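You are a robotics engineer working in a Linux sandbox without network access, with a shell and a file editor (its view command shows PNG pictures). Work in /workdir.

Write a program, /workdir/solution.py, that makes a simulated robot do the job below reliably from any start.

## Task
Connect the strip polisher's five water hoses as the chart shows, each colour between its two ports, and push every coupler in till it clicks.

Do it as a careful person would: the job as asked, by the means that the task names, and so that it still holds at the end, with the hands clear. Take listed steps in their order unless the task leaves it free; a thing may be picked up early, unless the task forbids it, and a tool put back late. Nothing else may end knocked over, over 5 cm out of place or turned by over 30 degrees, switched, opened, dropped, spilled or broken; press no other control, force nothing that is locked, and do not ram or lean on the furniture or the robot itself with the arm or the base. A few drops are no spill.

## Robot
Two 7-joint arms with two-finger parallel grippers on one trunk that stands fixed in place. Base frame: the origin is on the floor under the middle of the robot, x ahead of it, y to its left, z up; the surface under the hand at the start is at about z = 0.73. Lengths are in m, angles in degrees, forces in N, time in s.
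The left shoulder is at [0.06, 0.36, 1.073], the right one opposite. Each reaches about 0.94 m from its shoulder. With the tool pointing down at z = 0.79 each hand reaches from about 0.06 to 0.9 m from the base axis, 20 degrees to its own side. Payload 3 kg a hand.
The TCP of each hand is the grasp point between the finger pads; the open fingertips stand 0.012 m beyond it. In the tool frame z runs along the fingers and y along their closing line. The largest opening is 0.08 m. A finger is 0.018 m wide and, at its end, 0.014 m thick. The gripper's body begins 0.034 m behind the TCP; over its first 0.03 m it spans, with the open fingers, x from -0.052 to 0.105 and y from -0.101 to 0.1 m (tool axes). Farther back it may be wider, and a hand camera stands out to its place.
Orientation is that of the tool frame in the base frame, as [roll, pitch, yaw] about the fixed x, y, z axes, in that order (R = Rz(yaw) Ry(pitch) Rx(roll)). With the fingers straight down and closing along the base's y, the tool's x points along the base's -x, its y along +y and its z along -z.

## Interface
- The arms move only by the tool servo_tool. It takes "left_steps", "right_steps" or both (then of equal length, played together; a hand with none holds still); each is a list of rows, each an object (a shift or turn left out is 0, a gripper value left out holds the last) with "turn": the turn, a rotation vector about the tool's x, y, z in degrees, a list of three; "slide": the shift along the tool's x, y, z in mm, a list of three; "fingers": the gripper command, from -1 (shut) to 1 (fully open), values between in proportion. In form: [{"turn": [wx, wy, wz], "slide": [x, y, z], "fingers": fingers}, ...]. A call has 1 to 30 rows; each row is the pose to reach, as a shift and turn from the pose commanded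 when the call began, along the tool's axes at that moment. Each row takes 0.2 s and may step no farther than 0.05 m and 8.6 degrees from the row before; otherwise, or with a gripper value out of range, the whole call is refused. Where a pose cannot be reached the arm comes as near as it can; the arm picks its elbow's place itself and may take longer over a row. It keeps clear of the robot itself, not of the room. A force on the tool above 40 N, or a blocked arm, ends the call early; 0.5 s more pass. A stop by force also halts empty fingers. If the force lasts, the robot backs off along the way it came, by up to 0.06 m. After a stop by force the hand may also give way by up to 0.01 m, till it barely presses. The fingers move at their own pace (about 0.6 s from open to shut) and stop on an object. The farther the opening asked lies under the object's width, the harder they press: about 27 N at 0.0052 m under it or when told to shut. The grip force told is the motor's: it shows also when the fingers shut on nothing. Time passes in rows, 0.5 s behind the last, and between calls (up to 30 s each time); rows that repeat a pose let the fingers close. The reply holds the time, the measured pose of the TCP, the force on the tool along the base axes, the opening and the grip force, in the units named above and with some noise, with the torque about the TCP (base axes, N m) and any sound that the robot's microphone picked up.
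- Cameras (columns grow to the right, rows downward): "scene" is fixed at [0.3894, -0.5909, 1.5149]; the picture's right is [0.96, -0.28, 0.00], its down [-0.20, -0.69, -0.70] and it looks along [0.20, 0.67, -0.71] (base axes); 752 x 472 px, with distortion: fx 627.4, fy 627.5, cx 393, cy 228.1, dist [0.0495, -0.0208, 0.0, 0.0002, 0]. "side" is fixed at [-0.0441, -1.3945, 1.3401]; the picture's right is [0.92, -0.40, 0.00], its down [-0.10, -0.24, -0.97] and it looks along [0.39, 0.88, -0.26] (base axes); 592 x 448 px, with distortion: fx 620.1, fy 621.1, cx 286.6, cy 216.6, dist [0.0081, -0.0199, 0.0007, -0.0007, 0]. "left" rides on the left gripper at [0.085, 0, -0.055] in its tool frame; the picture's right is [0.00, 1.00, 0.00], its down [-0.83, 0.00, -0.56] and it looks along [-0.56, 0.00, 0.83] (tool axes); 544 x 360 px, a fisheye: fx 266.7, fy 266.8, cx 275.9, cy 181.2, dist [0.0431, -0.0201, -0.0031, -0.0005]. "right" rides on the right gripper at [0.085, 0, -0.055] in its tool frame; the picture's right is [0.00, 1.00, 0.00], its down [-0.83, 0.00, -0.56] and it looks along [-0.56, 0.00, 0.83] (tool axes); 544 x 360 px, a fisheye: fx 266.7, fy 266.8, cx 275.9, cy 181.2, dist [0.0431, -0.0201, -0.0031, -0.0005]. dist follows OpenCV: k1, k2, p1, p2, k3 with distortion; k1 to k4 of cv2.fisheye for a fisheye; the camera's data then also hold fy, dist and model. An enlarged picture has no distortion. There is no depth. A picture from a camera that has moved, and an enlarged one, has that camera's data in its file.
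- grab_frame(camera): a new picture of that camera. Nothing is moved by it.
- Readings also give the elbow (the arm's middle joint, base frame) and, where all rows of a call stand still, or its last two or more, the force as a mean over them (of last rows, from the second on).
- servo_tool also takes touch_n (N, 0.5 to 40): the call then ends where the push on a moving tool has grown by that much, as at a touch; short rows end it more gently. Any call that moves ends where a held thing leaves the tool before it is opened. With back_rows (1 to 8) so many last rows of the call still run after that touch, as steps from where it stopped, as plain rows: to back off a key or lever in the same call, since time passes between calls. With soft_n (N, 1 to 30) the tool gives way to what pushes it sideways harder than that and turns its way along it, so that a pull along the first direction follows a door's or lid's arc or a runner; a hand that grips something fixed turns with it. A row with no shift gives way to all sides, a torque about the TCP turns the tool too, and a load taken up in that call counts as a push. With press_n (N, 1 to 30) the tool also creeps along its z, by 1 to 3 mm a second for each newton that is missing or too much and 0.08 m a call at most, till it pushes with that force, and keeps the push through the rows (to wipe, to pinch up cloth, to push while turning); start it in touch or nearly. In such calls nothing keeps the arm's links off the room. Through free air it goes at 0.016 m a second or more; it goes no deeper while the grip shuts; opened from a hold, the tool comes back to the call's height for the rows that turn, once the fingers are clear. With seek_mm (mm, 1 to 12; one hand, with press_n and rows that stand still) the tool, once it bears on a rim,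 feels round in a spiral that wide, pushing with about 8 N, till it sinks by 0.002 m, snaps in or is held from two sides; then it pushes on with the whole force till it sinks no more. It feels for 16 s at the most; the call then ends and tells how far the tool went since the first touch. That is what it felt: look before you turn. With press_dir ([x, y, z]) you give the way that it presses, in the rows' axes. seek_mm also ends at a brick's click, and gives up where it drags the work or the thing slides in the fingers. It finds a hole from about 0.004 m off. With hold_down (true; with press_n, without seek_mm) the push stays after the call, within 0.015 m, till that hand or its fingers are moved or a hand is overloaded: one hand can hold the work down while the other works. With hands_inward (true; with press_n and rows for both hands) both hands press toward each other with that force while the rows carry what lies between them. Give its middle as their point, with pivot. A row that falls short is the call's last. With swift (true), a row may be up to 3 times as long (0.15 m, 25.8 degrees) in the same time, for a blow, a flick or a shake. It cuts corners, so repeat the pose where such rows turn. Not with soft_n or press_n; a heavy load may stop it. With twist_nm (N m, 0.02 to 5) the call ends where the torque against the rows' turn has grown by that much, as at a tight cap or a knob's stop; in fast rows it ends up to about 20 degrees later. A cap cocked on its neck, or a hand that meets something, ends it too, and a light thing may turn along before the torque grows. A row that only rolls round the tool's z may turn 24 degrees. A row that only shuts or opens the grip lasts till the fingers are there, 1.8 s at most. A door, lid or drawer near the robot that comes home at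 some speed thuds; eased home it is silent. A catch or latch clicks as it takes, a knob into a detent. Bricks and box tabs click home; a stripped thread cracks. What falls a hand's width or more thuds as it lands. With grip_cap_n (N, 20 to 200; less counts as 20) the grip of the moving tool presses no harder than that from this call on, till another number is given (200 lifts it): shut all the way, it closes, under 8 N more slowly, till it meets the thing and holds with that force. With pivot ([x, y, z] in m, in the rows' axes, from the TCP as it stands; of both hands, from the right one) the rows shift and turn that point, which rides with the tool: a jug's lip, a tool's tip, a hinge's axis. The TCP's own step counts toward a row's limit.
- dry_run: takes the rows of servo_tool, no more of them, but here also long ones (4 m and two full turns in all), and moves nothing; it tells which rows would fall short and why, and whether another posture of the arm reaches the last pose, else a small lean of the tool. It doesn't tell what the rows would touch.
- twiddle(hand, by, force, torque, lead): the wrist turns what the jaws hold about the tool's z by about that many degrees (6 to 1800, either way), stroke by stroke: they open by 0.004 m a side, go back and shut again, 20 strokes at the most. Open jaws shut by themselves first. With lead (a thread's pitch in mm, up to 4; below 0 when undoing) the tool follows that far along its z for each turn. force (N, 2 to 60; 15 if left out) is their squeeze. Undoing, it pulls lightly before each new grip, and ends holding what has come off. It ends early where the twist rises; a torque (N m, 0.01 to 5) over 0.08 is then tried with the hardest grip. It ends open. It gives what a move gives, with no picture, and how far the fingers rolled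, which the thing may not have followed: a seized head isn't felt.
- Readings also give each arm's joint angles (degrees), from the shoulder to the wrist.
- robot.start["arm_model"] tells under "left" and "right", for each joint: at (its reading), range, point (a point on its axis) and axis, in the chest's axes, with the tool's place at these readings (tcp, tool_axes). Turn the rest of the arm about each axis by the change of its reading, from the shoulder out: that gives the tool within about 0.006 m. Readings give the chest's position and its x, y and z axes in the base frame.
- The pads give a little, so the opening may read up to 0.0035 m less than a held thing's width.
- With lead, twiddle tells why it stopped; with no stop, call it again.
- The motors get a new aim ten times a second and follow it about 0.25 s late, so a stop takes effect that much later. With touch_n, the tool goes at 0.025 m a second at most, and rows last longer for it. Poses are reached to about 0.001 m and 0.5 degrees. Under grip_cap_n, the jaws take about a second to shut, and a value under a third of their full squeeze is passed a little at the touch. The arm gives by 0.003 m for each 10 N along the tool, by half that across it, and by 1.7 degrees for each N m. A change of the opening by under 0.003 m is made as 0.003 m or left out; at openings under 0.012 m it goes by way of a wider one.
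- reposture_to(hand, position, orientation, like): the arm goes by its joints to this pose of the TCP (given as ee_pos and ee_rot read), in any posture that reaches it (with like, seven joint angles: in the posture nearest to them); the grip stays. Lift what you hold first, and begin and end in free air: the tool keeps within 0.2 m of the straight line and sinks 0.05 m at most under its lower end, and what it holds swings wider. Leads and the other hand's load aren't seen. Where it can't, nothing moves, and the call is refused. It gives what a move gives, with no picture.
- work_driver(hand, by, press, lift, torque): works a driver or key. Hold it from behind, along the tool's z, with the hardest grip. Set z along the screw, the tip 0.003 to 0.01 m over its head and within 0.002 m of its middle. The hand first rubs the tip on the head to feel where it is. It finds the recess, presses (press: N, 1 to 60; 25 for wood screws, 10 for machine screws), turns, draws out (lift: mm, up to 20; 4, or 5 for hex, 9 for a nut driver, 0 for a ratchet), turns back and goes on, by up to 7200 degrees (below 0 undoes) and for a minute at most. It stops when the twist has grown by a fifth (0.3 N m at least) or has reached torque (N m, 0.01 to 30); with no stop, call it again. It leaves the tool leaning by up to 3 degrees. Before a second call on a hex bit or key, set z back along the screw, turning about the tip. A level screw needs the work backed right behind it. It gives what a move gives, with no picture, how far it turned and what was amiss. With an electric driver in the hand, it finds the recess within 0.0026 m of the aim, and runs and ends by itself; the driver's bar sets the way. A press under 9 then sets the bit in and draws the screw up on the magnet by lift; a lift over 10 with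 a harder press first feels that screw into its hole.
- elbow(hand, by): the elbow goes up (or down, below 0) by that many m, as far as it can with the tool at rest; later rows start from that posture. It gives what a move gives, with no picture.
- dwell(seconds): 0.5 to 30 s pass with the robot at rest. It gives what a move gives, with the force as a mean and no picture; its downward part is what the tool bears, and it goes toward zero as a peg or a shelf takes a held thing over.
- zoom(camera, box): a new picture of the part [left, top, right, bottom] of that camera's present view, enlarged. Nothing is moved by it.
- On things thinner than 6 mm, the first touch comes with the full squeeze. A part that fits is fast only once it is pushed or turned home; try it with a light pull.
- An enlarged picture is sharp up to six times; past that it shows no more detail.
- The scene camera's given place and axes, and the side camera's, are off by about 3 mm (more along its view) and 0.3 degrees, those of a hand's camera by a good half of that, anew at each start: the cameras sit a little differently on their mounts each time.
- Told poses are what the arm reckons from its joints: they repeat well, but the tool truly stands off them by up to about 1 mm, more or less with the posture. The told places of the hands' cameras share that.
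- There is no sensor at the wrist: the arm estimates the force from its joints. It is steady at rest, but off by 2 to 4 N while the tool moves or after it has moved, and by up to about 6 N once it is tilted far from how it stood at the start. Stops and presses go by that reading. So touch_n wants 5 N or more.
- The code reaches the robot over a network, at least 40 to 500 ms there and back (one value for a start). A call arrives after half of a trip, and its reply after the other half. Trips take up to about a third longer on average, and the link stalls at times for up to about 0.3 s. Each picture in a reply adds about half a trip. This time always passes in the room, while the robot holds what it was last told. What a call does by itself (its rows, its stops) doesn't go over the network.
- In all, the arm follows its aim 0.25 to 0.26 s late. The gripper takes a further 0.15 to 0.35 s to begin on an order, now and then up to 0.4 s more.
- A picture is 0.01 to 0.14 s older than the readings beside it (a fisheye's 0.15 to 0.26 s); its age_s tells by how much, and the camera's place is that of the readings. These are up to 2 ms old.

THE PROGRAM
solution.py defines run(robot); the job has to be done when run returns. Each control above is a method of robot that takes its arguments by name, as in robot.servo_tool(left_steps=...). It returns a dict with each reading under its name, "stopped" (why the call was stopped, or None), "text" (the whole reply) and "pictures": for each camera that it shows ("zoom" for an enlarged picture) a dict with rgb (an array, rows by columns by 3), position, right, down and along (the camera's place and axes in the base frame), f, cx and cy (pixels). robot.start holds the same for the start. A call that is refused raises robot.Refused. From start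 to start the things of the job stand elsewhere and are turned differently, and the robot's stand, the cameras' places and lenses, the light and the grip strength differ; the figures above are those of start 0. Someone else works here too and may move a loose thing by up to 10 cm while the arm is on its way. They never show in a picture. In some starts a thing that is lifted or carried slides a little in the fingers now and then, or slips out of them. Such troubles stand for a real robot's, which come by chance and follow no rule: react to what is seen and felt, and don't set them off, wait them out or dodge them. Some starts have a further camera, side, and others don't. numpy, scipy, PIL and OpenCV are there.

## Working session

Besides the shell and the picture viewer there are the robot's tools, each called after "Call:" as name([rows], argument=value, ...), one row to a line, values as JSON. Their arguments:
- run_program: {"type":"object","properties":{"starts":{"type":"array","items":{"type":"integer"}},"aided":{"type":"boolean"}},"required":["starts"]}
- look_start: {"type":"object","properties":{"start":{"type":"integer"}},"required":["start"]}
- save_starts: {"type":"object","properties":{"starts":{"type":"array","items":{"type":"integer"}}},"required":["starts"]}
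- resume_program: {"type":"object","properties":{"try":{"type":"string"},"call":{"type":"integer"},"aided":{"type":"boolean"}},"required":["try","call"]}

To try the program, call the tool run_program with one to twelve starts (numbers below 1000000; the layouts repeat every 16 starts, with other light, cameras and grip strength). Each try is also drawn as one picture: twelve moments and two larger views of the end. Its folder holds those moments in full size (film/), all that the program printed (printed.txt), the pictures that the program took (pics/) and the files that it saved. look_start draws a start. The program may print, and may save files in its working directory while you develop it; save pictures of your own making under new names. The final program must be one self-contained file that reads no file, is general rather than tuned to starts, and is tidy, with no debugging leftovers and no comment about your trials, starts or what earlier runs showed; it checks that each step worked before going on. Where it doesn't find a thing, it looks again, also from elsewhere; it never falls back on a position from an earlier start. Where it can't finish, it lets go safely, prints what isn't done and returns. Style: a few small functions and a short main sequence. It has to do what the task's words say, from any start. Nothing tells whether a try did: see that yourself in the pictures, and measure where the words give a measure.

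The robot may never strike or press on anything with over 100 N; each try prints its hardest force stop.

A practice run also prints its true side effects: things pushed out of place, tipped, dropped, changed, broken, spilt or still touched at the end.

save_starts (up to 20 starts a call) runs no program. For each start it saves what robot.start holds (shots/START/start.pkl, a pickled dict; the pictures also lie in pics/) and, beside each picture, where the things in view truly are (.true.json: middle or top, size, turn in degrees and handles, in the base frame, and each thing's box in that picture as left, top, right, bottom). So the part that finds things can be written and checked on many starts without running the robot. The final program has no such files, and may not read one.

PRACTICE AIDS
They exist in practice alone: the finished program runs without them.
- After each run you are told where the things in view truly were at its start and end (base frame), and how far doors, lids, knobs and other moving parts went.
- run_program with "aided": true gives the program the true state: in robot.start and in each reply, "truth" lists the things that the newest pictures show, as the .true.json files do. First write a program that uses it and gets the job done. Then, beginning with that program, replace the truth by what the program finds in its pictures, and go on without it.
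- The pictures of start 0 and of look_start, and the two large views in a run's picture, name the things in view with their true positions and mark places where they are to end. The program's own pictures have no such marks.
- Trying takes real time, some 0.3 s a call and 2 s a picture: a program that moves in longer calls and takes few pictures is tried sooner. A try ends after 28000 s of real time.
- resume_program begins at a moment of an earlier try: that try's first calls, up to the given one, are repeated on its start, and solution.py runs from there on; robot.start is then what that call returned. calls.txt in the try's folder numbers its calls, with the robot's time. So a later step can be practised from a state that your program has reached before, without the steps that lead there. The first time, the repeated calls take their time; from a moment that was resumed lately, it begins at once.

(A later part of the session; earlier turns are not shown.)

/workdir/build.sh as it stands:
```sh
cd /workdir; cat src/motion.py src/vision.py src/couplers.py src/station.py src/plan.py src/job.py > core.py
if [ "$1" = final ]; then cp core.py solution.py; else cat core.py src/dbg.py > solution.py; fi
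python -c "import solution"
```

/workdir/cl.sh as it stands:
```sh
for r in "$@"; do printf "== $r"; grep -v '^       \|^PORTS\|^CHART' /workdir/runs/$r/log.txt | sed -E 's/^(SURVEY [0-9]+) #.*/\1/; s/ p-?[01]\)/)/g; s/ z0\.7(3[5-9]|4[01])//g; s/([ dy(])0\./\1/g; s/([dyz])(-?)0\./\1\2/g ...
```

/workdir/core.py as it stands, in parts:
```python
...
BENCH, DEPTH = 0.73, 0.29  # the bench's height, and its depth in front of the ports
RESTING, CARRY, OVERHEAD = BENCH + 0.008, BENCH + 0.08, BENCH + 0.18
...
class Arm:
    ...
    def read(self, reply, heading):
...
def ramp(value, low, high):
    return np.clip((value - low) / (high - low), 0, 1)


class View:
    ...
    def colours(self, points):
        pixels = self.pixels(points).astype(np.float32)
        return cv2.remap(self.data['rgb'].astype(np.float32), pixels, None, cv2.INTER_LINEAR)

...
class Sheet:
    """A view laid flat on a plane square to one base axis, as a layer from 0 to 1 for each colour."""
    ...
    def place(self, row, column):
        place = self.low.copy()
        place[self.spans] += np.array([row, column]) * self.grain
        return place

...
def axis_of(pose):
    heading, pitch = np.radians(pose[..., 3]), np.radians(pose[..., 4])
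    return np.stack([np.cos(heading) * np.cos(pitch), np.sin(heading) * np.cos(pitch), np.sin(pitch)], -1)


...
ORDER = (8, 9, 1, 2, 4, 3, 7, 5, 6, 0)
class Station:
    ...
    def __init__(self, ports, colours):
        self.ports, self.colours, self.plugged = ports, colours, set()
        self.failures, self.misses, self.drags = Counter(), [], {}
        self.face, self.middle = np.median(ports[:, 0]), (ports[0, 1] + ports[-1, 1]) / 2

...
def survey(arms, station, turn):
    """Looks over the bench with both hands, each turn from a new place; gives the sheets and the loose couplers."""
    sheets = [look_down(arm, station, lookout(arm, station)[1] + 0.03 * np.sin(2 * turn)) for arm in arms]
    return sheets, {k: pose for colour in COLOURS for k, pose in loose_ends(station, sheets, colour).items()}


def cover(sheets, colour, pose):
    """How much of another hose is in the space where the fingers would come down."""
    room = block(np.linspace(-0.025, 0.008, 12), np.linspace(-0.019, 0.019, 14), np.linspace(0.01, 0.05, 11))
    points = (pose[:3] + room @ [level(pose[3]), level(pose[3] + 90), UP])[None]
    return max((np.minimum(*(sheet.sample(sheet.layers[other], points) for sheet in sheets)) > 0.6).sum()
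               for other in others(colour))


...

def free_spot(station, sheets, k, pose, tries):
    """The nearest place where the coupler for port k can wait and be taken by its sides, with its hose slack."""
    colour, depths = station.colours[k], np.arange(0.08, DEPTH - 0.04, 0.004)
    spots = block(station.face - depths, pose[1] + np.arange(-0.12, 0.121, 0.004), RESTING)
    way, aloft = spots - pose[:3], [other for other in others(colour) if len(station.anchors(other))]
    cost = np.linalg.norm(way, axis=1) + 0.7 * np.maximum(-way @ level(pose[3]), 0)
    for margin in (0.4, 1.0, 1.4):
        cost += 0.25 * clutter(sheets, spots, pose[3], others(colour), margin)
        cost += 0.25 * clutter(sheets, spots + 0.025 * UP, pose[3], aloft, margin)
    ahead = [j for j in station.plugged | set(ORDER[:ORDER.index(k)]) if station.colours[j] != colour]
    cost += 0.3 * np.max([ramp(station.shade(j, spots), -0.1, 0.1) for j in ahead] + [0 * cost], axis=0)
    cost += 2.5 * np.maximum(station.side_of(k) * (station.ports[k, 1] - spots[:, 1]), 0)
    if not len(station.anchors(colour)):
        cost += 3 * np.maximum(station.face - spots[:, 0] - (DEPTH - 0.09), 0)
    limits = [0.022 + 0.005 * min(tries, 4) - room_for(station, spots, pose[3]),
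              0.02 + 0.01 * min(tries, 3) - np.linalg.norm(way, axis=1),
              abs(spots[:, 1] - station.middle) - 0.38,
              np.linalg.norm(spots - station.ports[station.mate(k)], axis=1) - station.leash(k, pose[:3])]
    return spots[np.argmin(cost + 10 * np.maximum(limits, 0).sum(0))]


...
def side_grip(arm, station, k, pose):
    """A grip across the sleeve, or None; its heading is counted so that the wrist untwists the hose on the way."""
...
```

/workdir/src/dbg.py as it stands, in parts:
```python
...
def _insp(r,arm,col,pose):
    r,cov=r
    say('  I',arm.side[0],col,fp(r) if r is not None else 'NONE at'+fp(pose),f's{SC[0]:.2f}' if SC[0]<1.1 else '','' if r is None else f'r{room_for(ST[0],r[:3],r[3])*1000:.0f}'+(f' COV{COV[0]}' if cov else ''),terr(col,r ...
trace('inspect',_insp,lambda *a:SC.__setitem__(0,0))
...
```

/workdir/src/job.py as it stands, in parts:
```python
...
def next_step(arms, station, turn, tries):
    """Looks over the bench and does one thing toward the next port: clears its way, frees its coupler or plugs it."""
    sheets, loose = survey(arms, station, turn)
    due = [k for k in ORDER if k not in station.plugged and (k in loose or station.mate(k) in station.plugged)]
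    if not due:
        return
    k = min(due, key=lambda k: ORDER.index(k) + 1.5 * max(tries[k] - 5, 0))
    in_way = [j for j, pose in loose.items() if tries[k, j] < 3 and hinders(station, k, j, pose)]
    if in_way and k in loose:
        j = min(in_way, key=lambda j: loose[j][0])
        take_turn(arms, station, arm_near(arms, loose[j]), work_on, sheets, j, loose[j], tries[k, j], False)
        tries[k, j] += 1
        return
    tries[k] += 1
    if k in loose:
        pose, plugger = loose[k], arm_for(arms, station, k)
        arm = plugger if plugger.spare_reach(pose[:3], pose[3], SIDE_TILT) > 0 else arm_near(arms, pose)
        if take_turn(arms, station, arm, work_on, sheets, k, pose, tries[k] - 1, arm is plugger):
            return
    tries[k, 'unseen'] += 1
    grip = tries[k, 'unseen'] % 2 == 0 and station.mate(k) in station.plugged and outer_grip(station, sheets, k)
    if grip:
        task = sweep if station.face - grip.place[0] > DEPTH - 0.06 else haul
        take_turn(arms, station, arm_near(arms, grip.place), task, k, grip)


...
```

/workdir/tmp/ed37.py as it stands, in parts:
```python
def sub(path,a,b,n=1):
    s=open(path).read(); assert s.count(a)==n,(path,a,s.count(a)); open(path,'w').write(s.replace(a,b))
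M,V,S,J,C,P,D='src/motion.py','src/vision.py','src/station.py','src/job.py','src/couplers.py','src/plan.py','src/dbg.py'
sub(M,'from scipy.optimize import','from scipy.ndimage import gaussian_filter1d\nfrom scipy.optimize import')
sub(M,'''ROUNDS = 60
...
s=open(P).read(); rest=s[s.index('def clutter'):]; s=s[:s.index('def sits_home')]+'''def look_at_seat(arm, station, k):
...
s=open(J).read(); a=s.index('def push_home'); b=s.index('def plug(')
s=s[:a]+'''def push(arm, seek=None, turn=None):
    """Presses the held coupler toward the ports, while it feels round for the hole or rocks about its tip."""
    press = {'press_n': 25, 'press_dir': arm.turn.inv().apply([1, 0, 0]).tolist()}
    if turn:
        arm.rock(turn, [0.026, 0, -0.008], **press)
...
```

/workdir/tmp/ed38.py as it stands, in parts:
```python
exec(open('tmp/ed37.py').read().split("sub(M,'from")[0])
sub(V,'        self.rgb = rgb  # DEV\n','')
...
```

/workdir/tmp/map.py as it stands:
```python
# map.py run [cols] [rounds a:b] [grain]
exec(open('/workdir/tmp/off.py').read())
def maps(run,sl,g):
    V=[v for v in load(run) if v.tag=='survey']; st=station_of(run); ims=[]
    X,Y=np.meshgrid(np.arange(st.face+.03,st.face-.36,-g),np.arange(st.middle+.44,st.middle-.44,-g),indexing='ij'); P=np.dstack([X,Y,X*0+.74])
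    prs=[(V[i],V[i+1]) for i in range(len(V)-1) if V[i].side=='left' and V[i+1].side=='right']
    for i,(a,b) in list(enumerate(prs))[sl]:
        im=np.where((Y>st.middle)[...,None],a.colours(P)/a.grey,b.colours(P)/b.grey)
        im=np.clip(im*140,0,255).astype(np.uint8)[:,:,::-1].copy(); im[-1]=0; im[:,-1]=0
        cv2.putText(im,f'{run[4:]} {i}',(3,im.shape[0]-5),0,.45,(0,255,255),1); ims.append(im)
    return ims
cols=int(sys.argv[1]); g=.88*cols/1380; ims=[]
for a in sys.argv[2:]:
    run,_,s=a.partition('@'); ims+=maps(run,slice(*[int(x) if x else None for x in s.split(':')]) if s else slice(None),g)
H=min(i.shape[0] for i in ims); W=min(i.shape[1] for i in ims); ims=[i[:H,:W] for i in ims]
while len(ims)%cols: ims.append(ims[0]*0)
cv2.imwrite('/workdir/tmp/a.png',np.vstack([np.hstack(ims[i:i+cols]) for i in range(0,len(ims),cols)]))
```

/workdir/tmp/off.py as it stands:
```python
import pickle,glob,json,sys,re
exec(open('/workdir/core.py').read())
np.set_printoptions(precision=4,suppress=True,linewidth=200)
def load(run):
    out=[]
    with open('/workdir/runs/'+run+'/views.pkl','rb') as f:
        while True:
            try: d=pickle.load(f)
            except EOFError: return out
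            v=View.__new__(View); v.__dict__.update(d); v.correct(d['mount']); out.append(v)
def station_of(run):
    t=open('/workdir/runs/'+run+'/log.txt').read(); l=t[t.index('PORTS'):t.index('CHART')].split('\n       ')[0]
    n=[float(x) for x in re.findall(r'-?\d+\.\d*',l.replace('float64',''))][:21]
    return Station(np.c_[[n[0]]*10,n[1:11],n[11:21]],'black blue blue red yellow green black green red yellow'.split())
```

```bash
cd /workdir && grep -n "covered\|cov" src/*.py | grep -v exp | cut -c1-170; cat > tmp/ed39.py <<'E'
exec(open('tmp/ed37.py').read().split("sub(M,'from")[0])
sub(P,'''def free_spot(''','''def passing(spots, pose, couplers):
    """How near to these couplers a hose would come if its own were drawn from the pose to each of the spots."""
    slack = pose[:3] - 0.2 * axis_of(pose) - spots
    trails = spots + np.linspace(0, 0.6, 13)[:, None, None] * slack
    return np.min([np.linalg.norm(trails - other[:3], axis=-1).min(0) for other in couplers], axis=0, initial=1)


def free_spot(''')
sub(P,'''    ahead = [j for j in station.plugged''','''    bystanders = [other for j, other in station.loose.items() if station.colours[j] != colour]
    cost += 0.15 * ramp(passing(spots, pose, bystanders), 0.035, 0.015)
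    ahead = [j for j in station.plugged''')
sub(S,'''        self.failures, self.misses, self.drags = Counter(), [], {}
''','''        self.loose, self.failures, self.misses, self.drags = {}, Counter(), [], {}
''')
E
python tmp/ed39.py; sh build.sh; cat > tmp/spots.py <<'E'
exec(open('/workdir/tmp/off.py').read())
# compare free spots with and without the passing cost on recorded surveys
for run in sys.argv[1:]:
    V=[v for v in load(run) if v.tag=='survey']; st=station_of(run)
    prs=[(V[i],V[i+1]) for i in range(len(V)-1) if V[i].side=='left' and V[i+1].side=='right']
    T=open(f'/workdir/runs/{run}/log.txt').read().split('\nSURVEY ')[1:]
    for i,(t,pr) in enumerate(zip(T,prs)):
        if not re.search(r'\n  D',t): continue
        head=t.split('\n')[0]; st.plugged=set(eval(re.search(r'plugged (\[.*?\])',head)[1]))
        loose={int(m[0]):np.array([st.face-float(m[1]),float(m[2]),float(m[3]),float(m[4]),0]) for m in re.findall(r'(\d)[a-z]{3}\(d(\S+) y(\S+) z(\S+) h(\d+)',head)}
        m=re.search(r'  I [lr] (\w+) \(d(\S+) y(\S+) z(\S+) h(\d+)',t)
        if not m: continue
        pose=np.array([st.face-float(m[2]),float(m[3]),float(m[4]),float(m[5]),0])
        k=min((j for j in loose if st.colours[j]==m[1]),key=lambda j:np.linalg.norm(loose[j][:3]-pose[:3]))
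        sheets=[Sheet(v,[st.face-DEPTH-.045,v.place[1]-.28,RESTING],[st.face+.008,v.place[1]+.28,RESTING],.001) for v in pr]
        st.loose={}; a=free_spot(st,sheets,k,pose,0); st.loose=loose; b=free_spot(st,sheets,k,pose,0)
        oth=[p for j,p in loose.items() if st.colours[j]!=m[1]]
        f=lambda s:f'd{(st.face-s[0])*1000:.0f} y{s[1]*1000:.0f} ({passing(s[None],pose,oth)[0]*1000:.0f})' if oth else ''
        if np.linalg.norm(a-b)>.001: print(run[4:],i,m[1],f(pose[:3]),'|',f(a),'->',f(b))
E
python tmp/spots.py $(ls runs | grep -E '^039_') 038_start101 038_start103
```

```text
src/dbg.py:65:trace('cover',lambda r,*a:COV.__setitem__(0,r))
src/dbg.py:67:    r,cov=r
src/dbg.py:68:    say('  I',arm.side[0],col,fp(r) if r is not None else 'NONE at'+fp(pose),f's{SC[0]:.2f}' if SC[0]<1.1 else '','' if r is None else f'r{room_for(ST[0],r[
src/job.py:67:def fetch(arm, station, sheets, k, pose, covered, tries):
src/job.py:75:    lift, across = 0.012 if covered else 0.025, level(pose[3] + 90)
src/job.py:176:    pose, covered = inspect(arm, station.colours[k], pose)
src/job.py:177:    grip = due and pose is not None and (not covered or tries % 3 == 0) and side_grip(arm, station, k, pose)
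src/job.py:181:        pose, covered = inspect(arm, station.colours[k], pose)
src/job.py:183:        fetch(arm, station, sheets, k, pose, covered, tries)
src/plan.py:40:def cover(sheets, colour, pose):
src/plan.py:49:    """Looks closely from two sides; gives the coupler's pose, or None, and whether another hose covers it."""
src/plan.py:58:    return (pose if score > 0.9 else None), cover(sheets, colour, pose) > 35
start112 0 red d51 y-212 (47) | d124 y-228 (9) -> d156 y-212 (35)
start113 0 yellow d86 y-117 (81) | d152 y-189 (10) -> d132 y-225 (34)
start113 26 yellow d51 y430 (111) | d140 y486 (22) -> d112 y482 (47)
start114 0 black d109 y-111 (46) | d156 y-207 (8) -> d188 y-195 (34)
start114 2 black d158 y-183 (19) | d160 y-207 (20) -> d188 y-195 (41)
start114 6 red d153 y318 (41) | d208 y298 (22) -> d172 y262 (30)
start114 12 black d170 y-105 (18) | d200 y-181 (10) -> d232 y-129 (35)
start114 13 black d170 y-105 (21) | d200 y-181 (5) -> d220 y-57 (47)
start114 14 black d170 y-105 (21) | d200 y-181 (6) -> d220 y-61 (43)
start114 17 green d190 y-93 (24) | d200 y-149 (21) -> d216 y-141 (35)
start115 12 green d215 y-5 (12) | d200 y-49 (2) -> d244 y-9 (35)
start116 4 red d143 y313 (44) | d188 y269 (22) -> d232 y273 (28)
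start117 5 yellow d106 y394 (32) | d140 y354 (16) -> d124 y350 (26)
start117 6 blue d51 y421 (52) | d108 y489 (17) -> d108 y485 (17)
start118 0 yellow d62 y-126 (46) | d124 y-166 (23) -> d120 y-190 (30)
start118 7 blue d83 y302 (9) | d116 y386 (19) -> d152 y394 (35)
start118 12 green d233 y336 (55) | d200 y408 (6) -> d192 y272 (106)
start119 0 yellow d72 y-107 (80) | d128 y-175 (21) -> d132 y-159 (37)
start119 3 black d182 y344 (29) | d180 y456 (26) -> d200 y456 (37)
start119 9 black d174 y-103 (20) | d208 y-115 (20) -> d200 y-183 (47)
start121 6 blue d27 y285 (51) | d96 y385 (8) -> d148 y385 (30)
start123 7 blue d86 y296 (3) | d112 y384 (9) -> d172 y404 (23)
start123 16 green d240 y331 (60) | d200 y407 (10) -> d208 y299 (74)
start127 1 yellow d39 y-104 (32) | d124 y-116 (7) -> d192 y-180 (35)
start127 10 blue d162 y210 (8) | d128 y202 (24) -> d124 y206 (26)
start101 5 yellow d106 y391 (18) | d140 y351 (4) -> d188 y339 (35)
start101 6 blue d52 y429 (19) | d104 y485 (9) -> d176 y549 (30)
start101 9 green d135 y328 (35) | d188 y360 (28) -> d188 y352 (36)
start101 12 green d119 y315 (30) | d204 y395 (8) -> d180 y367 (37)
start101 13 green d106 y302 (60) | d204 y398 (9) -> d180 y366 (38)
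start103 0 yellow d72 y-108 (80) | d124 y-180 (17) -> d132 y-160 (36)
start103 1 red d132 y-195 (19) | d124 y-231 (14) -> d168 y-183 (35)
start103 4 black d183 y345 (34) | d184 y457 (33) -> d188 y457 (35)
```

```bash
cd /workdir && python - <<'E'
exec(open('tmp/ed37.py').read().split("sub(M,'from")[0])
sub(P,'''    bystanders = [other for j, other in station.loose.items() if station.colours[j] != colour]
    cost += 0.15 * ramp(passing(spots, pose, bystanders), 0.035, 0.015)
    ahead = [j for j in station.plugged | set(ORDER[:ORDER.index(k)]) if station.colours[j] != colour]
''','''    ahead = [j for j in station.plugged | set(ORDER[:ORDER.index(k)]) if station.colours[j] != colour]
    cost += 0.15 * ramp(passing(spots, pose, [station.loose[j] for j in ahead if j in station.loose]), 0.035, 0.015)
''')
E
sh build.sh; python tmp/spots.py $(ls runs | grep -E '^039_') 038_start101 038_start103
```

```text
start113 0 yellow d86 y-117 (81) | d152 y-189 (10) -> d132 y-225 (34)
start114 0 black d109 y-111 (46) | d156 y-207 (8) -> d188 y-195 (34)
start114 2 black d158 y-183 (19) | d160 y-207 (20) -> d188 y-195 (41)
start114 12 black d170 y-105 (18) | d200 y-181 (10) -> d232 y-129 (35)
start114 13 black d170 y-105 (21) | d200 y-181 (5) -> d220 y-57 (47)
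start114 14 black d170 y-105 (21) | d200 y-181 (6) -> d220 y-61 (43)
start118 0 yellow d62 y-126 (46) | d124 y-166 (23) -> d120 y-190 (30)
start119 0 yellow d72 y-107 (80) | d128 y-175 (21) -> d132 y-159 (37)
start119 3 black d182 y344 (29) | d180 y456 (26) -> d200 y456 (37)
start119 9 black d174 y-103 (20) | d208 y-115 (20) -> d200 y-183 (47)
start127 1 yellow d39 y-104 (32) | d124 y-116 (7) -> d200 y-160 (30)
start101 9 green d135 y328 (35) | d188 y360 (28) -> d188 y352 (36)
start101 12 green d119 y315 (30) | d204 y395 (8) -> d180 y367 (37)
start101 13 green d106 y302 (60) | d204 y398 (9) -> d180 y366 (38)
start103 0 yellow d72 y-108 (80) | d124 y-180 (17) -> d132 y-160 (36)
start103 4 black d183 y345 (34) | d184 y457 (33) -> d188 y457 (35)
```

```bash
cd /workdir && python - <<'E'
exec(open('tmp/ed37.py').read().split("sub(M,'from")[0])
sub(J,'''    sheets, loose = survey(arms, station, turn)
''','''    sheets, station.loose = survey(arms, station, turn)
    loose = station.loose
''')
sub(P,'gives the coupler\'s pose, or None, and whether another hose covers it."""','gives the coupler\'s pose, or None, and how much other hose covers it."""')
sub(P,'cover(sheets, colour, pose) > 35','cover(sheets, colour, pose)')
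sub(J,'0.012 if covered else 0.025','0.012 if covered > 35 else 0.025')
sub(J,'''    grip = due and pose is not None and (not covered or tries % 3 == 0) and side_grip(arm, station, k, pose)
''','''    clear = pose is not None and covered <= (80, 35, np.inf)[tries % 3]
    grip = due and clear and side_grip(arm, station, k, pose)
''')
sub(D,"if cov else ''","if cov>35 else ''")
E
sh build.sh
```

```text
(no output)
```

Call:
run_program(starts=[129,145,130,132,133,134,135,137,139,140,143,149])

```text
start 129: the program ran to its end; ended at 1589 s after 694 calls; force stops 0; side effects: none; picture: runs/040_start129/film.png
truly, at the start (base frame, m): blue hose middle [0.659, 0.238, 0.734]; blue coupler middle [0.664, 0.395, 0.738], turned -5.0 degrees; blue coupler middle [0.653, 0.08, 0.738], turned -4.0 degrees; yellow hose middle [0.672, 0.151, 0.734]; yellow coupler middle [0.7, 0.422, 0.738], turned -13.0 degrees; yellow coupler middle [0.643, -0.12, 0.738], turned -12.0 degrees; red hose middle [0.588, 0.086, 0.734]; red coupler middle [0.6, 0.338, 0.738], turned -7.0 degrees; red coupler middle [0.577, -0.166, 0.738], turned -3.0 degrees; black hose middle [0.609, 0.172, 0.736]; black coupler middle [0.65, 0.45, 0.738], turned -3.0 degrees; black coupler middle [0.546, -0.104, 0.738], turned 170.0 degrees; green hose middle [0.537, -0.037, 0.734]; green coupler middle [0.553, 0.145, 0.738], turned -6.0 degrees; green coupler middle [0.522, -0.218, 0.738], turned -8.0 degrees
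truly, at the end (base frame, m): blue hose middle [0.632, 0.342, 0.773]; blue coupler middle [0.716, 0.386, 0.782], turned 54.0 degrees; blue coupler middle [0.716, 0.296, 0.781], turned -155.0 degrees; yellow hose middle [0.613, 0.024, 0.758]; yellow coupler middle [0.716, 0.208, 0.782], turned -80.0 degrees; yellow coupler middle [0.716, -0.165, 0.782], turned -142.0 degrees; red hose middle [0.615, 0.092, 0.758]; red coupler middle [0.716, 0.252, 0.782], turned -3.0 degrees; red coupler middle [0.716, -0.08, 0.782], turned -161.0 degrees; black hose middle [0.612, 0.254, 0.754]; black coupler middle [0.716, 0.454, 0.782], turned -88.0 degrees; black coupler middle [0.716, 0.068, 0.772], turned -76.0 degrees; green hose middle [0.626, 0.084, 0.766]; green coupler middle [0.716, 0.164, 0.781], turned 90.0 degrees; green coupler middle [0.716, 0.005, 0.782], turned 89.0 degrees; slotted rail middle [0.483, 0.72, 0.742], turned -89.0 degrees
END 1588.6 10

start 145: the program ran to its end; ended at 1426 s after 650 calls; force stops 0; side effects: none; picture: runs/040_start145/film.png
truly, at the start (base frame, m): blue hose middle [0.659, 0.238, 0.734]; blue coupler middle [0.664, 0.395, 0.738], turned -5.0 degrees; blue coupler middle [0.653, 0.081, 0.738], turned -4.0 degrees; yellow hose middle [0.672, 0.151, 0.734]; yellow coupler middle [0.699, 0.423, 0.738], turned -13.0 degrees; yellow coupler middle [0.643, -0.119, 0.738], turned -12.0 degrees; red hose middle [0.588, 0.086, 0.734]; red coupler middle [0.6, 0.338, 0.738], turned -7.0 degrees; red coupler middle [0.577, -0.166, 0.738], turned -3.0 degrees; black hose middle [0.609, 0.172, 0.736]; black coupler middle [0.65, 0.45, 0.738], turned -3.0 degrees; black coupler middle [0.547, -0.103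, 0.738], turned 170.0 degrees; green hose middle [0.537, -0.036, 0.734]; green coupler middle [0.553, 0.146, 0.738], turned -6.0 degrees; green coupler middle [0.522, -0.218, 0.738], turned -8.0 degrees
truly, at the end (base frame, m): blue hose middle [0.631, 0.342, 0.775]; blue coupler middle [0.716, 0.386, 0.782], turned -90.0 degrees; blue coupler middle [0.716, 0.296, 0.782], turned -90.0 degrees; yellow hose middle [0.613, 0.021, 0.754]; yellow coupler middle [0.716, 0.208, 0.782], turned -90.0 degrees; yellow coupler middle [0.716, -0.164, 0.782], turned -91.0 degrees; red hose middle [0.617, 0.09, 0.756]; red coupler middle [0.716, 0.252, 0.781], turned -34.0 degrees; red coupler middle [0.716, -0.079, 0.782], turned -156.0 degrees; black hose middle [0.614, 0.254, 0.756]; black coupler middle [0.716, 0.454, 0.782], turned 91.0 degrees; black coupler middle [0.716, 0.068, 0.772], turned 89.0 degrees; green hose middle [0.624, 0.084, 0.771]; green coupler middle [0.716, 0.165, 0.782], turned -87.0 degrees; green coupler middle [0.716, 0.005, 0.782], turned 172.0 degrees; slotted rail middle [0.483, 0.72, 0.742], turned -89.0 degrees
END 1426.2 10

start 130: the program ran to its end; ended at 1307 s after 607 calls; force stops 0; side effects: none; picture: runs/040_start130/film.png
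truly, at the start (base frame, m): blue hose middle [0.657, 0.201, 0.734]; blue coupler middle [0.657, 0.358, 0.738], turned -7.0 degrees; blue coupler middle [0.656, 0.043, 0.738], turned -6.0 degrees; yellow hose middle [0.676, 0.066, 0.734]; yellow coupler middle [0.695, 0.338, 0.738], turned -8.0 degrees; yellow coupler middle [0.654, -0.205, 0.738], turned -12.0 degrees; red hose middle [0.548, 0.034, 0.736]; red coupler middle [0.588, 0.283, 0.738], turned -4.0 degrees; red coupler middle [0.489, -0.211, 0.738], turned -9.0 degrees; black hose middle [0.608, 0.168, 0.734]; black coupler middle [0.569, 0.448, 0.738], turned 8.0 degrees; black coupler middle [0.619, -0.114, 0.738], turned -3.0 degrees; green hose middle [0.542, 0.027, 0.734]; green coupler middle [0.5, 0.205, 0.738], turned 8.0 degrees; green coupler middle [0.593, -0.148, 0.738], turned 15.0 degrees
truly, at the end (base frame, m): blue hose middle [0.632, 0.343, 0.774]; blue coupler middle [0.716, 0.386, 0.782], turned -87.0 degrees; blue coupler middle [0.716, 0.296, 0.782], turned -91.0 degrees; yellow hose middle [0.615, 0.022, 0.753]; yellow coupler middle [0.716, 0.208, 0.782], turned -71.0 degrees; yellow coupler middle [0.716, -0.165, 0.782], turned 119.0 degrees; red hose middle [0.616, 0.086, 0.759]; red coupler middle [0.716, 0.252, 0.782], turned 46.0 degrees; red coupler middle [0.716, -0.08, 0.782], turned 123.0 degrees; black hose middle [0.609, 0.264, 0.759]; black coupler middle [0.716, 0.454, 0.782], turned 90.0 degrees; black coupler middle [0.716, 0.068, 0.772], turned 90.0 degrees; green hose middle [0.623, 0.085, 0.769]; green coupler middle [0.716, 0.164, 0.781], turned -39.0 degrees; green coupler middle [0.716, 0.005, 0.782], turned -169.0 degrees; slotted rail middle [0.483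, 0.72, 0.742], turned -89.0 degrees
END 1306.9 10

start 132: the program ran to its end; ended at 1250 s after 547 calls; force stops 0; side effects: none; picture: runs/040_start132/film.png
truly, at the start (base frame, m): blue hose middle [0.627, 0.218, 0.734]; blue coupler middle [0.639, 0.375, 0.738], turned -6.0 degrees; blue coupler middle [0.619, 0.06, 0.738], turned -3.0 degrees; yellow hose middle [0.595, 0.128, 0.734]; yellow coupler middle [0.599, 0.4, 0.738], turned -6.0 degrees; yellow coupler middle [0.588, -0.145, 0.738], turned -4.0 degrees; red hose middle [0.485, 0.065, 0.734]; red coupler middle [0.537, 0.312, 0.738], turned -6.0 degrees; red coupler middle [0.435, -0.182, 0.738], turned 0.0 degrees; black hose middle [0.519, 0.062, 0.737]; black coupler middle [0.478, 0.341, 0.738], turned -167.0 degrees; black coupler middle [0.552, -0.219, 0.738], turned 6.0 degrees; green hose middle [0.443, 0.0, 0.736]; green coupler middle [0.416, 0.18, 0.738], turned -175.0 degrees; green coupler middle [0.509, -0.168, 0.738], turned 27.0 degrees
truly, at the end (base frame, m): blue hose middle [0.582, 0.342, 0.773]; blue coupler middle [0.666, 0.386, 0.782], turned 11.0 degrees; blue coupler middle [0.666, 0.296, 0.782], turned -117.0 degrees; yellow hose middle [0.564, 0.022, 0.753]; yellow coupler middle [0.666, 0.208, 0.782], turned -32.0 degrees; yellow coupler middle [0.666, -0.165, 0.781], turned -178.0 degrees; red hose middle [0.577, 0.08, 0.758]; red coupler middle [0.666, 0.252, 0.782], turned -37.0 degrees; red coupler middle [0.666, -0.079, 0.782], turned -136.0 degrees; black hose middle [0.566, 0.269, 0.767]; black coupler middle [0.666, 0.454, 0.782], turned -55.0 degrees; black coupler middle [0.666, 0.069, 0.772], turned 25.0 degrees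; green hose middle [0.583, 0.072, 0.768]; green coupler middle [0.666, 0.164, 0.782], turned 88.0 degrees; green coupler middle [0.666, 0.004, 0.782], turned 49.0 degrees; slotted rail middle [0.433, 0.72, 0.742], turned -89.0 degrees
END 1249.7 10

start 133: the program ran to its end; ended at 1058 s after 516 calls; force stops 0; side effects: none; picture: runs/040_start133/film.png
truly, at the start (base frame, m): blue hose middle [0.653, 0.276, 0.734]; blue coupler middle [0.652, 0.433, 0.738], turned -7.0 degrees; blue coupler middle [0.653, 0.118, 0.738], turned -6.0 degrees; yellow hose middle [0.571, 0.209, 0.734]; yellow coupler middle [0.563, 0.481, 0.738], turned -5.0 degrees; yellow coupler middle [0.576, -0.063, 0.738], turned -4.0 degrees; red hose middle [0.529, 0.235, 0.734]; red coupler middle [0.52, 0.487, 0.738], turned -1.0 degrees; red coupler middle [0.537, -0.018, 0.738], turned 0.0 degrees; black hose middle [0.468, 0.177, 0.734]; black coupler middle [0.435, 0.457, 0.738], turned -1.0 degrees; black coupler middle [0.503, -0.104, 0.738], turned 5.0 degrees; green hose middle [0.464, 0.163, 0.737]; green coupler middle [0.544, 0.326, 0.739], turned -129.0 degrees; green coupler middle [0.42, -0.012, 0.738], turned 2.0 degrees
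truly, at the end (base frame, m): blue hose middle [0.581, 0.442, 0.774]; blue coupler middle [0.666, 0.486, 0.782], turned -91.0 degrees; blue coupler middle [0.666, 0.396, 0.781], turned -92.0 degrees; yellow hose middle [0.565, 0.123, 0.753]; yellow coupler middle [0.666, 0.308, 0.782], turned -77.0 degrees; yellow coupler middle [0.666, -0.065, 0.782], turned -154.0 degrees; red hose middle [0.568, 0.188, 0.766]; red coupler middle [0.666, 0.352, 0.782], turned -51.0 degrees; red coupler middle [0.666, 0.02, 0.782], turned 178.0 degrees; black hose middle [0.557, 0.356, 0.763]; black coupler middle [0.666, 0.554, 0.782], turned 92.0 degrees; black coupler middle [0.666, 0.168, 0.772], turned 40.0 degrees; green hose middle [0.576, 0.183, 0.768]; green coupler middle [0.666, 0.264, 0.782], turned 90.0 degrees; green coupler middle [0.666, 0.105, 0.782], turned 90.0 degrees; slotted rail middle [0.433, 0.82, 0.742], turned -89.0 degrees
END 1057.5 10

start 134: the program ran to its end; ended at 1138 s after 566 calls; force stops 0; side effects: none; picture: runs/040_start134/film.png
truly, at the start (base frame, m): blue hose middle [0.622, 0.192, 0.734]; blue coupler middle [0.619, 0.349, 0.738], turned -6.0 degrees; blue coupler middle [0.624, 0.034, 0.738], turned -5.0 degrees; yellow hose middle [0.595, 0.143, 0.734]; yellow coupler middle [0.572, 0.414, 0.738], turned -2.0 degrees; yellow coupler middle [0.616, -0.129, 0.738], turned -1.0 degrees; red hose middle [0.536, 0.137, 0.734]; red coupler middle [0.528, 0.39, 0.738], turned -1.0 degrees; red coupler middle [0.542, -0.115, 0.738], turned 0.0 degrees; black hose middle [0.491, 0.15, 0.734]; black coupler middle [0.476, 0.432, 0.738], turned -3.0 degrees; black coupler middle [0.505, -0.133, 0.738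], turned -2.0 degrees; green hose middle [0.433, 0.156, 0.734]; green coupler middle [0.444, 0.338, 0.738], turned -8.0 degrees; green coupler middle [0.425, -0.026, 0.738], turned -9.0 degrees
truly, at the end (base frame, m): blue hose middle [0.581, 0.34, 0.778]; blue coupler middle [0.666, 0.387, 0.782], turned -91.0 degrees; blue coupler middle [0.666, 0.296, 0.782], turned -90.0 degrees; yellow hose middle [0.564, 0.022, 0.755]; yellow coupler middle [0.666, 0.208, 0.782], turned 49.0 degrees; yellow coupler middle [0.666, -0.165, 0.782], turned -150.0 degrees; red hose middle [0.566, 0.085, 0.761]; red coupler middle [0.666, 0.252, 0.782], turned -97.0 degrees; red coupler middle [0.666, -0.08, 0.782], turned 174.0 degrees; black hose middle [0.556, 0.258, 0.76]; black coupler middle [0.666, 0.454, 0.782], turned -96.0 degrees; black coupler middle [0.666, 0.069, 0.772], turned -15.0 degrees; green hose middle [0.575, 0.083, 0.766]; green coupler middle [0.666, 0.164, 0.782], turned -85.0 degrees; green coupler middle [0.666, 0.005, 0.782], turned -112.0 degrees; slotted rail middle [0.433, 0.72, 0.742], turned -89.0 degrees
END 1137.5 10

start 135: the program ran to its end; ended at 1069 s after 540 calls; force stops 0; side effects: none; picture: runs/040_start135/film.png
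truly, at the start (base frame, m): blue hose middle [0.749, 0.24, 0.734]; blue coupler middle [0.753, 0.397, 0.738], turned -8.0 degrees; blue coupler middle [0.744, 0.082, 0.738], turned -8.0 degrees; yellow hose middle [0.711, 0.162, 0.734]; yellow coupler middle [0.713, 0.435, 0.738], turned -7.0 degrees; yellow coupler middle [0.706, -0.11, 0.738], turned -7.0 degrees; red hose middle [0.644, 0.056, 0.734]; red coupler middle [0.637, 0.309, 0.738], turned 3.0 degrees; red coupler middle [0.648, -0.197, 0.738], turned 6.0 degrees; black hose middle [0.596, 0.065, 0.735]; black coupler middle [0.595, 0.347, 0.738], turned 1.0 degrees; black coupler middle [0.61, -0.218, 0.738], turned 12.0 degrees; green hose middle [0.582, 0.208, 0.735]; green coupler middle [0.546, 0.387, 0.738], turned 17.0 degrees; green coupler middle [0.588, 0.027, 0.739], turned -109.0 degrees
truly, at the end (base frame, m): blue hose middle [0.682, 0.343, 0.771]; blue coupler middle [0.766, 0.387, 0.782], turned 18.0 degrees; blue coupler middle [0.766, 0.296, 0.782], turned -83.0 degrees; yellow hose middle [0.663, 0.022, 0.759]; yellow coupler middle [0.766, 0.208, 0.782], turned -6.0 degrees; yellow coupler middle [0.766, -0.164, 0.782], turned -153.0 degrees; red hose middle [0.667, 0.084, 0.755]; red coupler middle [0.766, 0.252, 0.782], turned -62.0 degrees; red coupler middle [0.766, -0.079, 0.782], turned -156.0 degrees; black hose middle [0.674, 0.236, 0.773]; black coupler middle [0.766, 0.454, 0.782], turned 94.0 degrees; black coupler middle [0.766, 0.068, 0.772], turned -125.0 degrees; green hose middle [0.675, 0.097, 0.77]; green coupler middle [0.766, 0.164, 0.782], turned -72.0 degrees; green coupler middle [0.766, 0.006, 0.782], turned -163.0 degrees; slotted rail middle [0.533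, 0.72, 0.742], turned -89.0 degrees
END 1069.2 10

start 137: the program ran to its end; ended at 1115 s after 518 calls; force stops 0; side effects: none; picture: runs/040_start137/film.png
truly, at the start (base frame, m): blue hose middle [0.68, 0.161, 0.738]; blue coupler middle [0.714, 0.314, 0.738], turned 169.0 degrees; blue coupler middle [0.647, 0.006, 0.738], turned -15.0 degrees; yellow hose middle [0.667, 0.121, 0.734]; yellow coupler middle [0.692, 0.391, 0.738], turned -14.0 degrees; yellow coupler middle [0.644, -0.15, 0.738], turned -12.0 degrees; red hose middle [0.591, 0.069, 0.734]; red coupler middle [0.583, 0.322, 0.738], turned -1.0 degrees; red coupler middle [0.597, -0.183, 0.738], turned 0.0 degrees; black hose middle [0.505, 0.111, 0.734]; black coupler middle [0.478, 0.392, 0.738], turned 0.0 degrees; black coupler middle [0.532, -0.171, 0.738], turned 1.0 degrees; green hose middle [0.481, 0.074, 0.734]; green coupler middle [0.469, 0.256, 0.738], turned -1.0 degrees; green coupler middle [0.495, -0.108, 0.738], turned -2.0 degrees
truly, at the end (base frame, m): blue hose middle [0.632, 0.342, 0.776]; blue coupler middle [0.716, 0.386, 0.782], turned 88.0 degrees; blue coupler middle [0.716, 0.296, 0.782], turned 89.0 degrees; yellow hose middle [0.615, 0.022, 0.755]; yellow coupler middle [0.716, 0.208, 0.782], turned -60.0 degrees; yellow coupler middle [0.716, -0.165, 0.782], turned -143.0 degrees; red hose middle [0.616, 0.085, 0.761]; red coupler middle [0.716, 0.252, 0.782], turned -101.0 degrees; red coupler middle [0.716, -0.08, 0.782], turned -179.0 degrees; black hose middle [0.607, 0.259, 0.76]; black coupler middle [0.716, 0.454, 0.782], turned -114.0 degrees; black coupler middle [0.716, 0.068, 0.772], turned 25.0 degrees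; green hose middle [0.625, 0.082, 0.766]; green coupler middle [0.716, 0.164, 0.782], turned -85.0 degrees; green coupler middle [0.716, 0.005, 0.782], turned -103.0 degrees; slotted rail middle [0.483, 0.72, 0.742], turned -89.0 degrees
END 1115.0 10

start 139: the program ran to its end; ended at 1106 s after 522 calls; force stops 0; side effects: none; picture: runs/040_start139/film.png
truly, at the start (base frame, m): blue hose middle [0.626, 0.121, 0.734]; blue coupler middle [0.623, 0.278, 0.738], turned -2.0 degrees; blue coupler middle [0.619, -0.036, 0.738], turned -7.0 degrees; yellow hose middle [0.652, 0.083, 0.734]; yellow coupler middle [0.653, 0.355, 0.738], turned -1.0 degrees; yellow coupler middle [0.645, -0.19, 0.738], turned -3.0 degrees; red hose middle [0.557, 0.162, 0.734]; red coupler middle [0.567, 0.415, 0.738], turned -5.0 degrees; red coupler middle [0.546, -0.09, 0.738], turned -4.0 degrees; black hose middle [0.457, 0.092, 0.734]; black coupler middle [0.484, 0.373, 0.738], turned -10.0 degrees; black coupler middle [0.428, -0.189, 0.738], turned -9.0 degrees; green hose middle [0.464, 0.163, 0.736]; green coupler middle [0.447, 0.343, 0.738], turned 46.0 degrees; green coupler middle [0.527, -0.005, 0.738], turned -55.0 degrees
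truly, at the end (base frame, m): blue hose middle [0.582, 0.339, 0.773]; blue coupler middle [0.666, 0.387, 0.782], turned -77.0 degrees; blue coupler middle [0.666, 0.296, 0.782], turned -78.0 degrees; yellow hose middle [0.564, 0.022, 0.755]; yellow coupler middle [0.666, 0.208, 0.782], turned -102.0 degrees; yellow coupler middle [0.666, -0.164, 0.782], turned 174.0 degrees; red hose middle [0.566, 0.085, 0.762]; red coupler middle [0.666, 0.252, 0.782], turned -98.0 degrees; red coupler middle [0.666, -0.08, 0.782], turned -148.0 degrees; black hose middle [0.558, 0.261, 0.763]; black coupler middle [0.666, 0.453, 0.782], turned 92.0 degrees; black coupler middle [0.666, 0.069, 0.772], turned 89.0 degrees; green hose middle [0.575, 0.083, 0.767]; green coupler middle [0.666, 0.164, 0.782], turned -86.0 degrees; green coupler middle [0.666, 0.005, 0.782], turned -147.0 degrees; slotted rail middle [0.433, 0.72, 0.742], turned -89.0 degrees
END 1105.7 10

start 140: the program ran to its end; ended at 1086 s after 514 calls; force stops 0; side effects: none; picture: runs/040_start140/film.png
truly, at the start (base frame, m): blue hose middle [0.684, 0.259, 0.734]; blue coupler middle [0.67, 0.416, 0.738], turned -2.0 degrees; blue coupler middle [0.697, 0.102, 0.738], turned -1.0 degrees; yellow hose middle [0.643, 0.16, 0.734]; yellow coupler middle [0.631, 0.432, 0.738], turned 2.0 degrees; yellow coupler middle [0.64, -0.112, 0.738], turned -3.0 degrees; red hose middle [0.587, 0.079, 0.734]; red coupler middle [0.595, 0.332, 0.738], turned -3.0 degrees; red coupler middle [0.578, -0.173, 0.738], turned -3.0 degrees; black hose middle [0.615, 0.228, 0.735]; black coupler middle [0.583, 0.506, 0.738], turned 3.0 degrees; black coupler middle [0.694, -0.037,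 0.739], turned -60.0 degrees; green hose middle [0.486, 0.167, 0.734]; green coupler middle [0.475, 0.349, 0.738], turned -1.0 degrees; green coupler middle [0.5, -0.015, 0.738], turned -2.0 degrees
truly, at the end (base frame, m): blue hose middle [0.632, 0.392, 0.775]; blue coupler middle [0.716, 0.436, 0.782], turned -84.0 degrees; blue coupler middle [0.716, 0.346, 0.782], turned -38.0 degrees; yellow hose middle [0.617, 0.076, 0.757]; yellow coupler middle [0.716, 0.258, 0.782], turned 75.0 degrees; yellow coupler middle [0.716, -0.115, 0.782], turned 156.0 degrees; red hose middle [0.614, 0.139, 0.759]; red coupler middle [0.716, 0.302, 0.782], turned -30.0 degrees; red coupler middle [0.716, -0.03, 0.782], turned -122.0 degrees; black hose middle [0.614, 0.303, 0.754]; black coupler middle [0.716, 0.504, 0.782], turned 89.0 degrees; black coupler middle [0.716, 0.118, 0.772], turned 90.0 degrees; green hose middle [0.625, 0.133, 0.764]; green coupler middle [0.716, 0.214, 0.782], turned -71.0 degrees; green coupler middle [0.716, 0.055, 0.782], turned 100.0 degrees; slotted rail middle [0.483, 0.77, 0.742], turned -89.0 degrees
END 1086.3 10

start 143: the program ran to its end; ended at 1177 s after 567 calls; force stops 0; side effects: none; picture: runs/040_start143/film.png
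truly, at the start (base frame, m): blue hose middle [0.746, 0.271, 0.734]; blue coupler middle [0.747, 0.428, 0.738], turned -4.0 degrees; blue coupler middle [0.755, 0.114, 0.738], turned 1.0 degrees; yellow hose middle [0.714, 0.164, 0.735]; yellow coupler middle [0.663, 0.431, 0.739], turned -73.0 degrees; yellow coupler middle [0.74, -0.107, 0.738], turned 4.0 degrees; red hose middle [0.674, 0.25, 0.734]; red coupler middle [0.617, 0.496, 0.738], turned 10.0 degrees; red coupler middle [0.698, 0.0, 0.738], turned -1.0 degrees; black hose middle [0.64, 0.258, 0.737]; black coupler middle [0.719, 0.528, 0.738], turned 160.0 degrees; black coupler middle [0.613, -0.017, 0.738], turned 10.0 degrees; green hose middle [0.604, 0.067, 0.736]; green coupler middle [0.608, 0.25, 0.738], turned 159.0 degrees; green coupler middle [0.599, -0.115, 0.738], turned 6.0 degrees
truly, at the end (base frame, m): blue hose middle [0.682, 0.393, 0.774]; blue coupler middle [0.766, 0.437, 0.782], turned 32.0 degrees; blue coupler middle [0.766, 0.346, 0.782], turned -97.0 degrees; yellow hose middle [0.664, 0.072, 0.756]; yellow coupler middle [0.766, 0.258, 0.782], turned -87.0 degrees; yellow coupler middle [0.766, -0.114, 0.782], turned -155.0 degrees; red hose middle [0.667, 0.14, 0.756]; red coupler middle [0.766, 0.302, 0.782], turned -76.0 degrees; red coupler middle [0.766, -0.029, 0.782], turned -127.0 degrees; black hose middle [0.66, 0.309, 0.753]; black coupler middle [0.766, 0.504, 0.782], turned -95.0 degrees; black coupler middle [0.766, 0.118, 0.772], turned -63.0 degrees; green hose middle [0.673, 0.134, 0.775]; green coupler middle [0.766, 0.214, 0.782], turned -90.0 degrees; green coupler middle [0.766, 0.056, 0.782], turned -148.0 degrees; slotted rail middle [0.533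, 0.77, 0.742], turned -89.0 degrees
END 1176.8 10

start 149: the program ran to its end; ended at 1034 s after 488 calls; force stops 0; side effects: none; picture: runs/040_start149/film.png
truly, at the start (base frame, m): blue hose middle [0.653, 0.276, 0.734]; blue coupler middle [0.652, 0.433, 0.738], turned -7.0 degrees; blue coupler middle [0.653, 0.118, 0.738], turned -6.0 degrees; yellow hose middle [0.571, 0.209, 0.734]; yellow coupler middle [0.563, 0.481, 0.738], turned -5.0 degrees; yellow coupler middle [0.576, -0.063, 0.738], turned -4.0 degrees; red hose middle [0.529, 0.235, 0.734]; red coupler middle [0.52, 0.487, 0.738], turned -1.0 degrees; red coupler middle [0.537, -0.018, 0.738], turned 0.0 degrees; black hose middle [0.468, 0.177, 0.734]; black coupler middle [0.435, 0.457, 0.738], turned -1.0 degrees; black coupler middle [0.503, -0.104, 0.738], turned 5.0 degrees; green hose middle [0.464, 0.163, 0.737]; green coupler middle [0.544, 0.326, 0.739], turned -129.0 degrees; green coupler middle [0.42, -0.012, 0.738], turned 2.0 degrees
truly, at the end (base frame, m): blue hose middle [0.581, 0.439, 0.777]; blue coupler middle [0.666, 0.486, 0.782], turned -91.0 degrees; blue coupler middle [0.666, 0.396, 0.781], turned -89.0 degrees; yellow hose middle [0.565, 0.122, 0.753]; yellow coupler middle [0.666, 0.308, 0.782], turned -10.0 degrees; yellow coupler middle [0.666, -0.065, 0.782], turned 167.0 degrees; red hose middle [0.573, 0.19, 0.765]; red coupler middle [0.666, 0.352, 0.782], turned -70.0 degrees; red coupler middle [0.666, 0.021, 0.782], turned -128.0 degrees; black hose middle [0.557, 0.358, 0.761]; black coupler middle [0.666, 0.554, 0.782], turned -103.0 degrees; black coupler middle [0.666, 0.168, 0.772], turned -52.0 degrees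; green hose middle [0.579, 0.167, 0.77]; green coupler middle [0.666, 0.263, 0.782], turned -76.0 degrees; green coupler middle [0.666, 0.104, 0.782], turned -109.0 degrees; slotted rail middle [0.433, 0.82, 0.742], turned -89.0 degrees
END 1033.8 10
```

```bash
cd /workdir && sh cl.sh $(ls runs | grep ^040) | grep -E '==|SNAG|POP|THUD|False|FORCE|HAUL|SWEEP|SHORT|LOST|NONE|CAUGHT| no|fail|REF|AGAIN' | cut -c1-220; grep -h "PUSH" runs/040_*/log.txt | awk '{print $2,$NF}' | sort | uniq -c; grep -c SURVEY runs/040_*/log.txt | sed 's/runs.040_start//; s/.log.txt//' | tr '\n' ' '
```

```text
== 040_start129
3 yel d187 y-144 h259 S12 PUSH False -15 0 5 n10
18 SWEEP grn d269 y012 z742
23 blk d150 y517 h110 S8 OK1 SEAT 2:1.6 7:0.9 AGAIN 2 S5 SEAT 7:1.0 END 1588.6 [0, 1, 2, 3, 4, 5, 6, 7, 8, 9]
== 040_start130
19 blk d103 y543 h81 r5 S8 OK1 SEAT 5:1.2 AGAIN 5 S5 SEAT 4:0.8 END 1306.9 [0, 1, 2, 3, 4, 5, 6, 7, 8, 9]
== 040_start132
12 grn d178 y282 h115 COV56 S7 PUSH False -14 -1 3 n10 SNAG d131 y171 z809 CAUGHT THUD 887.6
15 blk d253 y503 h147 p-2 S10 OK1 SEAT 3:1.2 9:1.3 AGAIN 3 S5 AGAIN 9 S5 SEAT 4:0.8 8:0.8 END 1249.7 [0, 1, 2, 3, 4, 5, 6, 7, 8, 9]
== 040_start133
== 040_start134
9 blue d185 y165 h266 S no blue d184 y168 h263 E D 56,56
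15 grn d170 y262 h85 COV62 S no grn d170 y262 h85 COV60 E D 22,-28
== 040_start135
== 040_start137
== 040_start139
6 ASIDE yel d035 y275 h63 r-49 E SHORTl SNAG d071 y273 z778 SHORTl SNAG d118 y259 z828 SHORTl Dfail 125,-36
== 040_start140
== 040_start143
== 040_start145
4 yel NONE atd001 y-026 h82 s0.81 
5 yel NONE atd001 y-188 h260 s0.43 THUD 346.1
== 040_start149
      2 False n10
    100 True n1
     19 True n2
      1 True n3
129:24 130:20 132:16 133:18 134:19 135:19 137:18 139:18 140:18 143:20 145:27 149:17 
```

```bash
cd /workdir && cp -r src old/src_040; sh cl.sh 040_start145 | head -14; sh cl.sh 040_start129 | head -8; python tmp/map.py 3 040_start145@0:9:1 040_start129@1:4:1
```

```text
== 040_start145
0 ASIDE yel d085 y-116 h264 r-23 E D 115,-48
1 red d151 y-163 h267 S8 OK1
2 ASIDE blk d180 y-099 h265 E D 24,-76
3 yel d306 y-038 z729 h195 p-15 Hd269 y-029 h190 D -139,-120
4 yel NONE atd001 y-026 h82 s0.81 
5 yel NONE atd001 y-188 h260 s0.43 THUD 346.1
6 yel d306 y-168 z719 h201 p-28 Hd269 y-154 h190 D -139,-35
7 ASIDE blk d111 y-196 h285 E D 25,-24
8 yel d167 y-250 z744 h236 p-24 S5 OK1
9 ASIDE red d132 y320 h80 E D 72,-28
10 ASIDE blk d092 y332 h76 r-3 E D 28,120
11 ASIDE yel d011 y284 h75 r-77 COV60 
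12 ASIDE yel d012 y284 h75 r-76 COV53 
== 040_start129
0 ASIDE yel d085 y-116 h264 r-24 E D 115,-48
1 red d151 y-163 h267 S8 OK1
2 ASIDE blk d165 y-102 z734 h261 p4 COV93 E D -9,-104
3 yel d187 y-144 h259 S12 PUSH False -15 0 5 n10
4 yel d209 y-155 h253 S9 OK2
5 ASIDE red d126 y330 h84 E D 82,-32
6 ASIDE blk d093 y351 h77 r-3 COV87 E D 27,104
```

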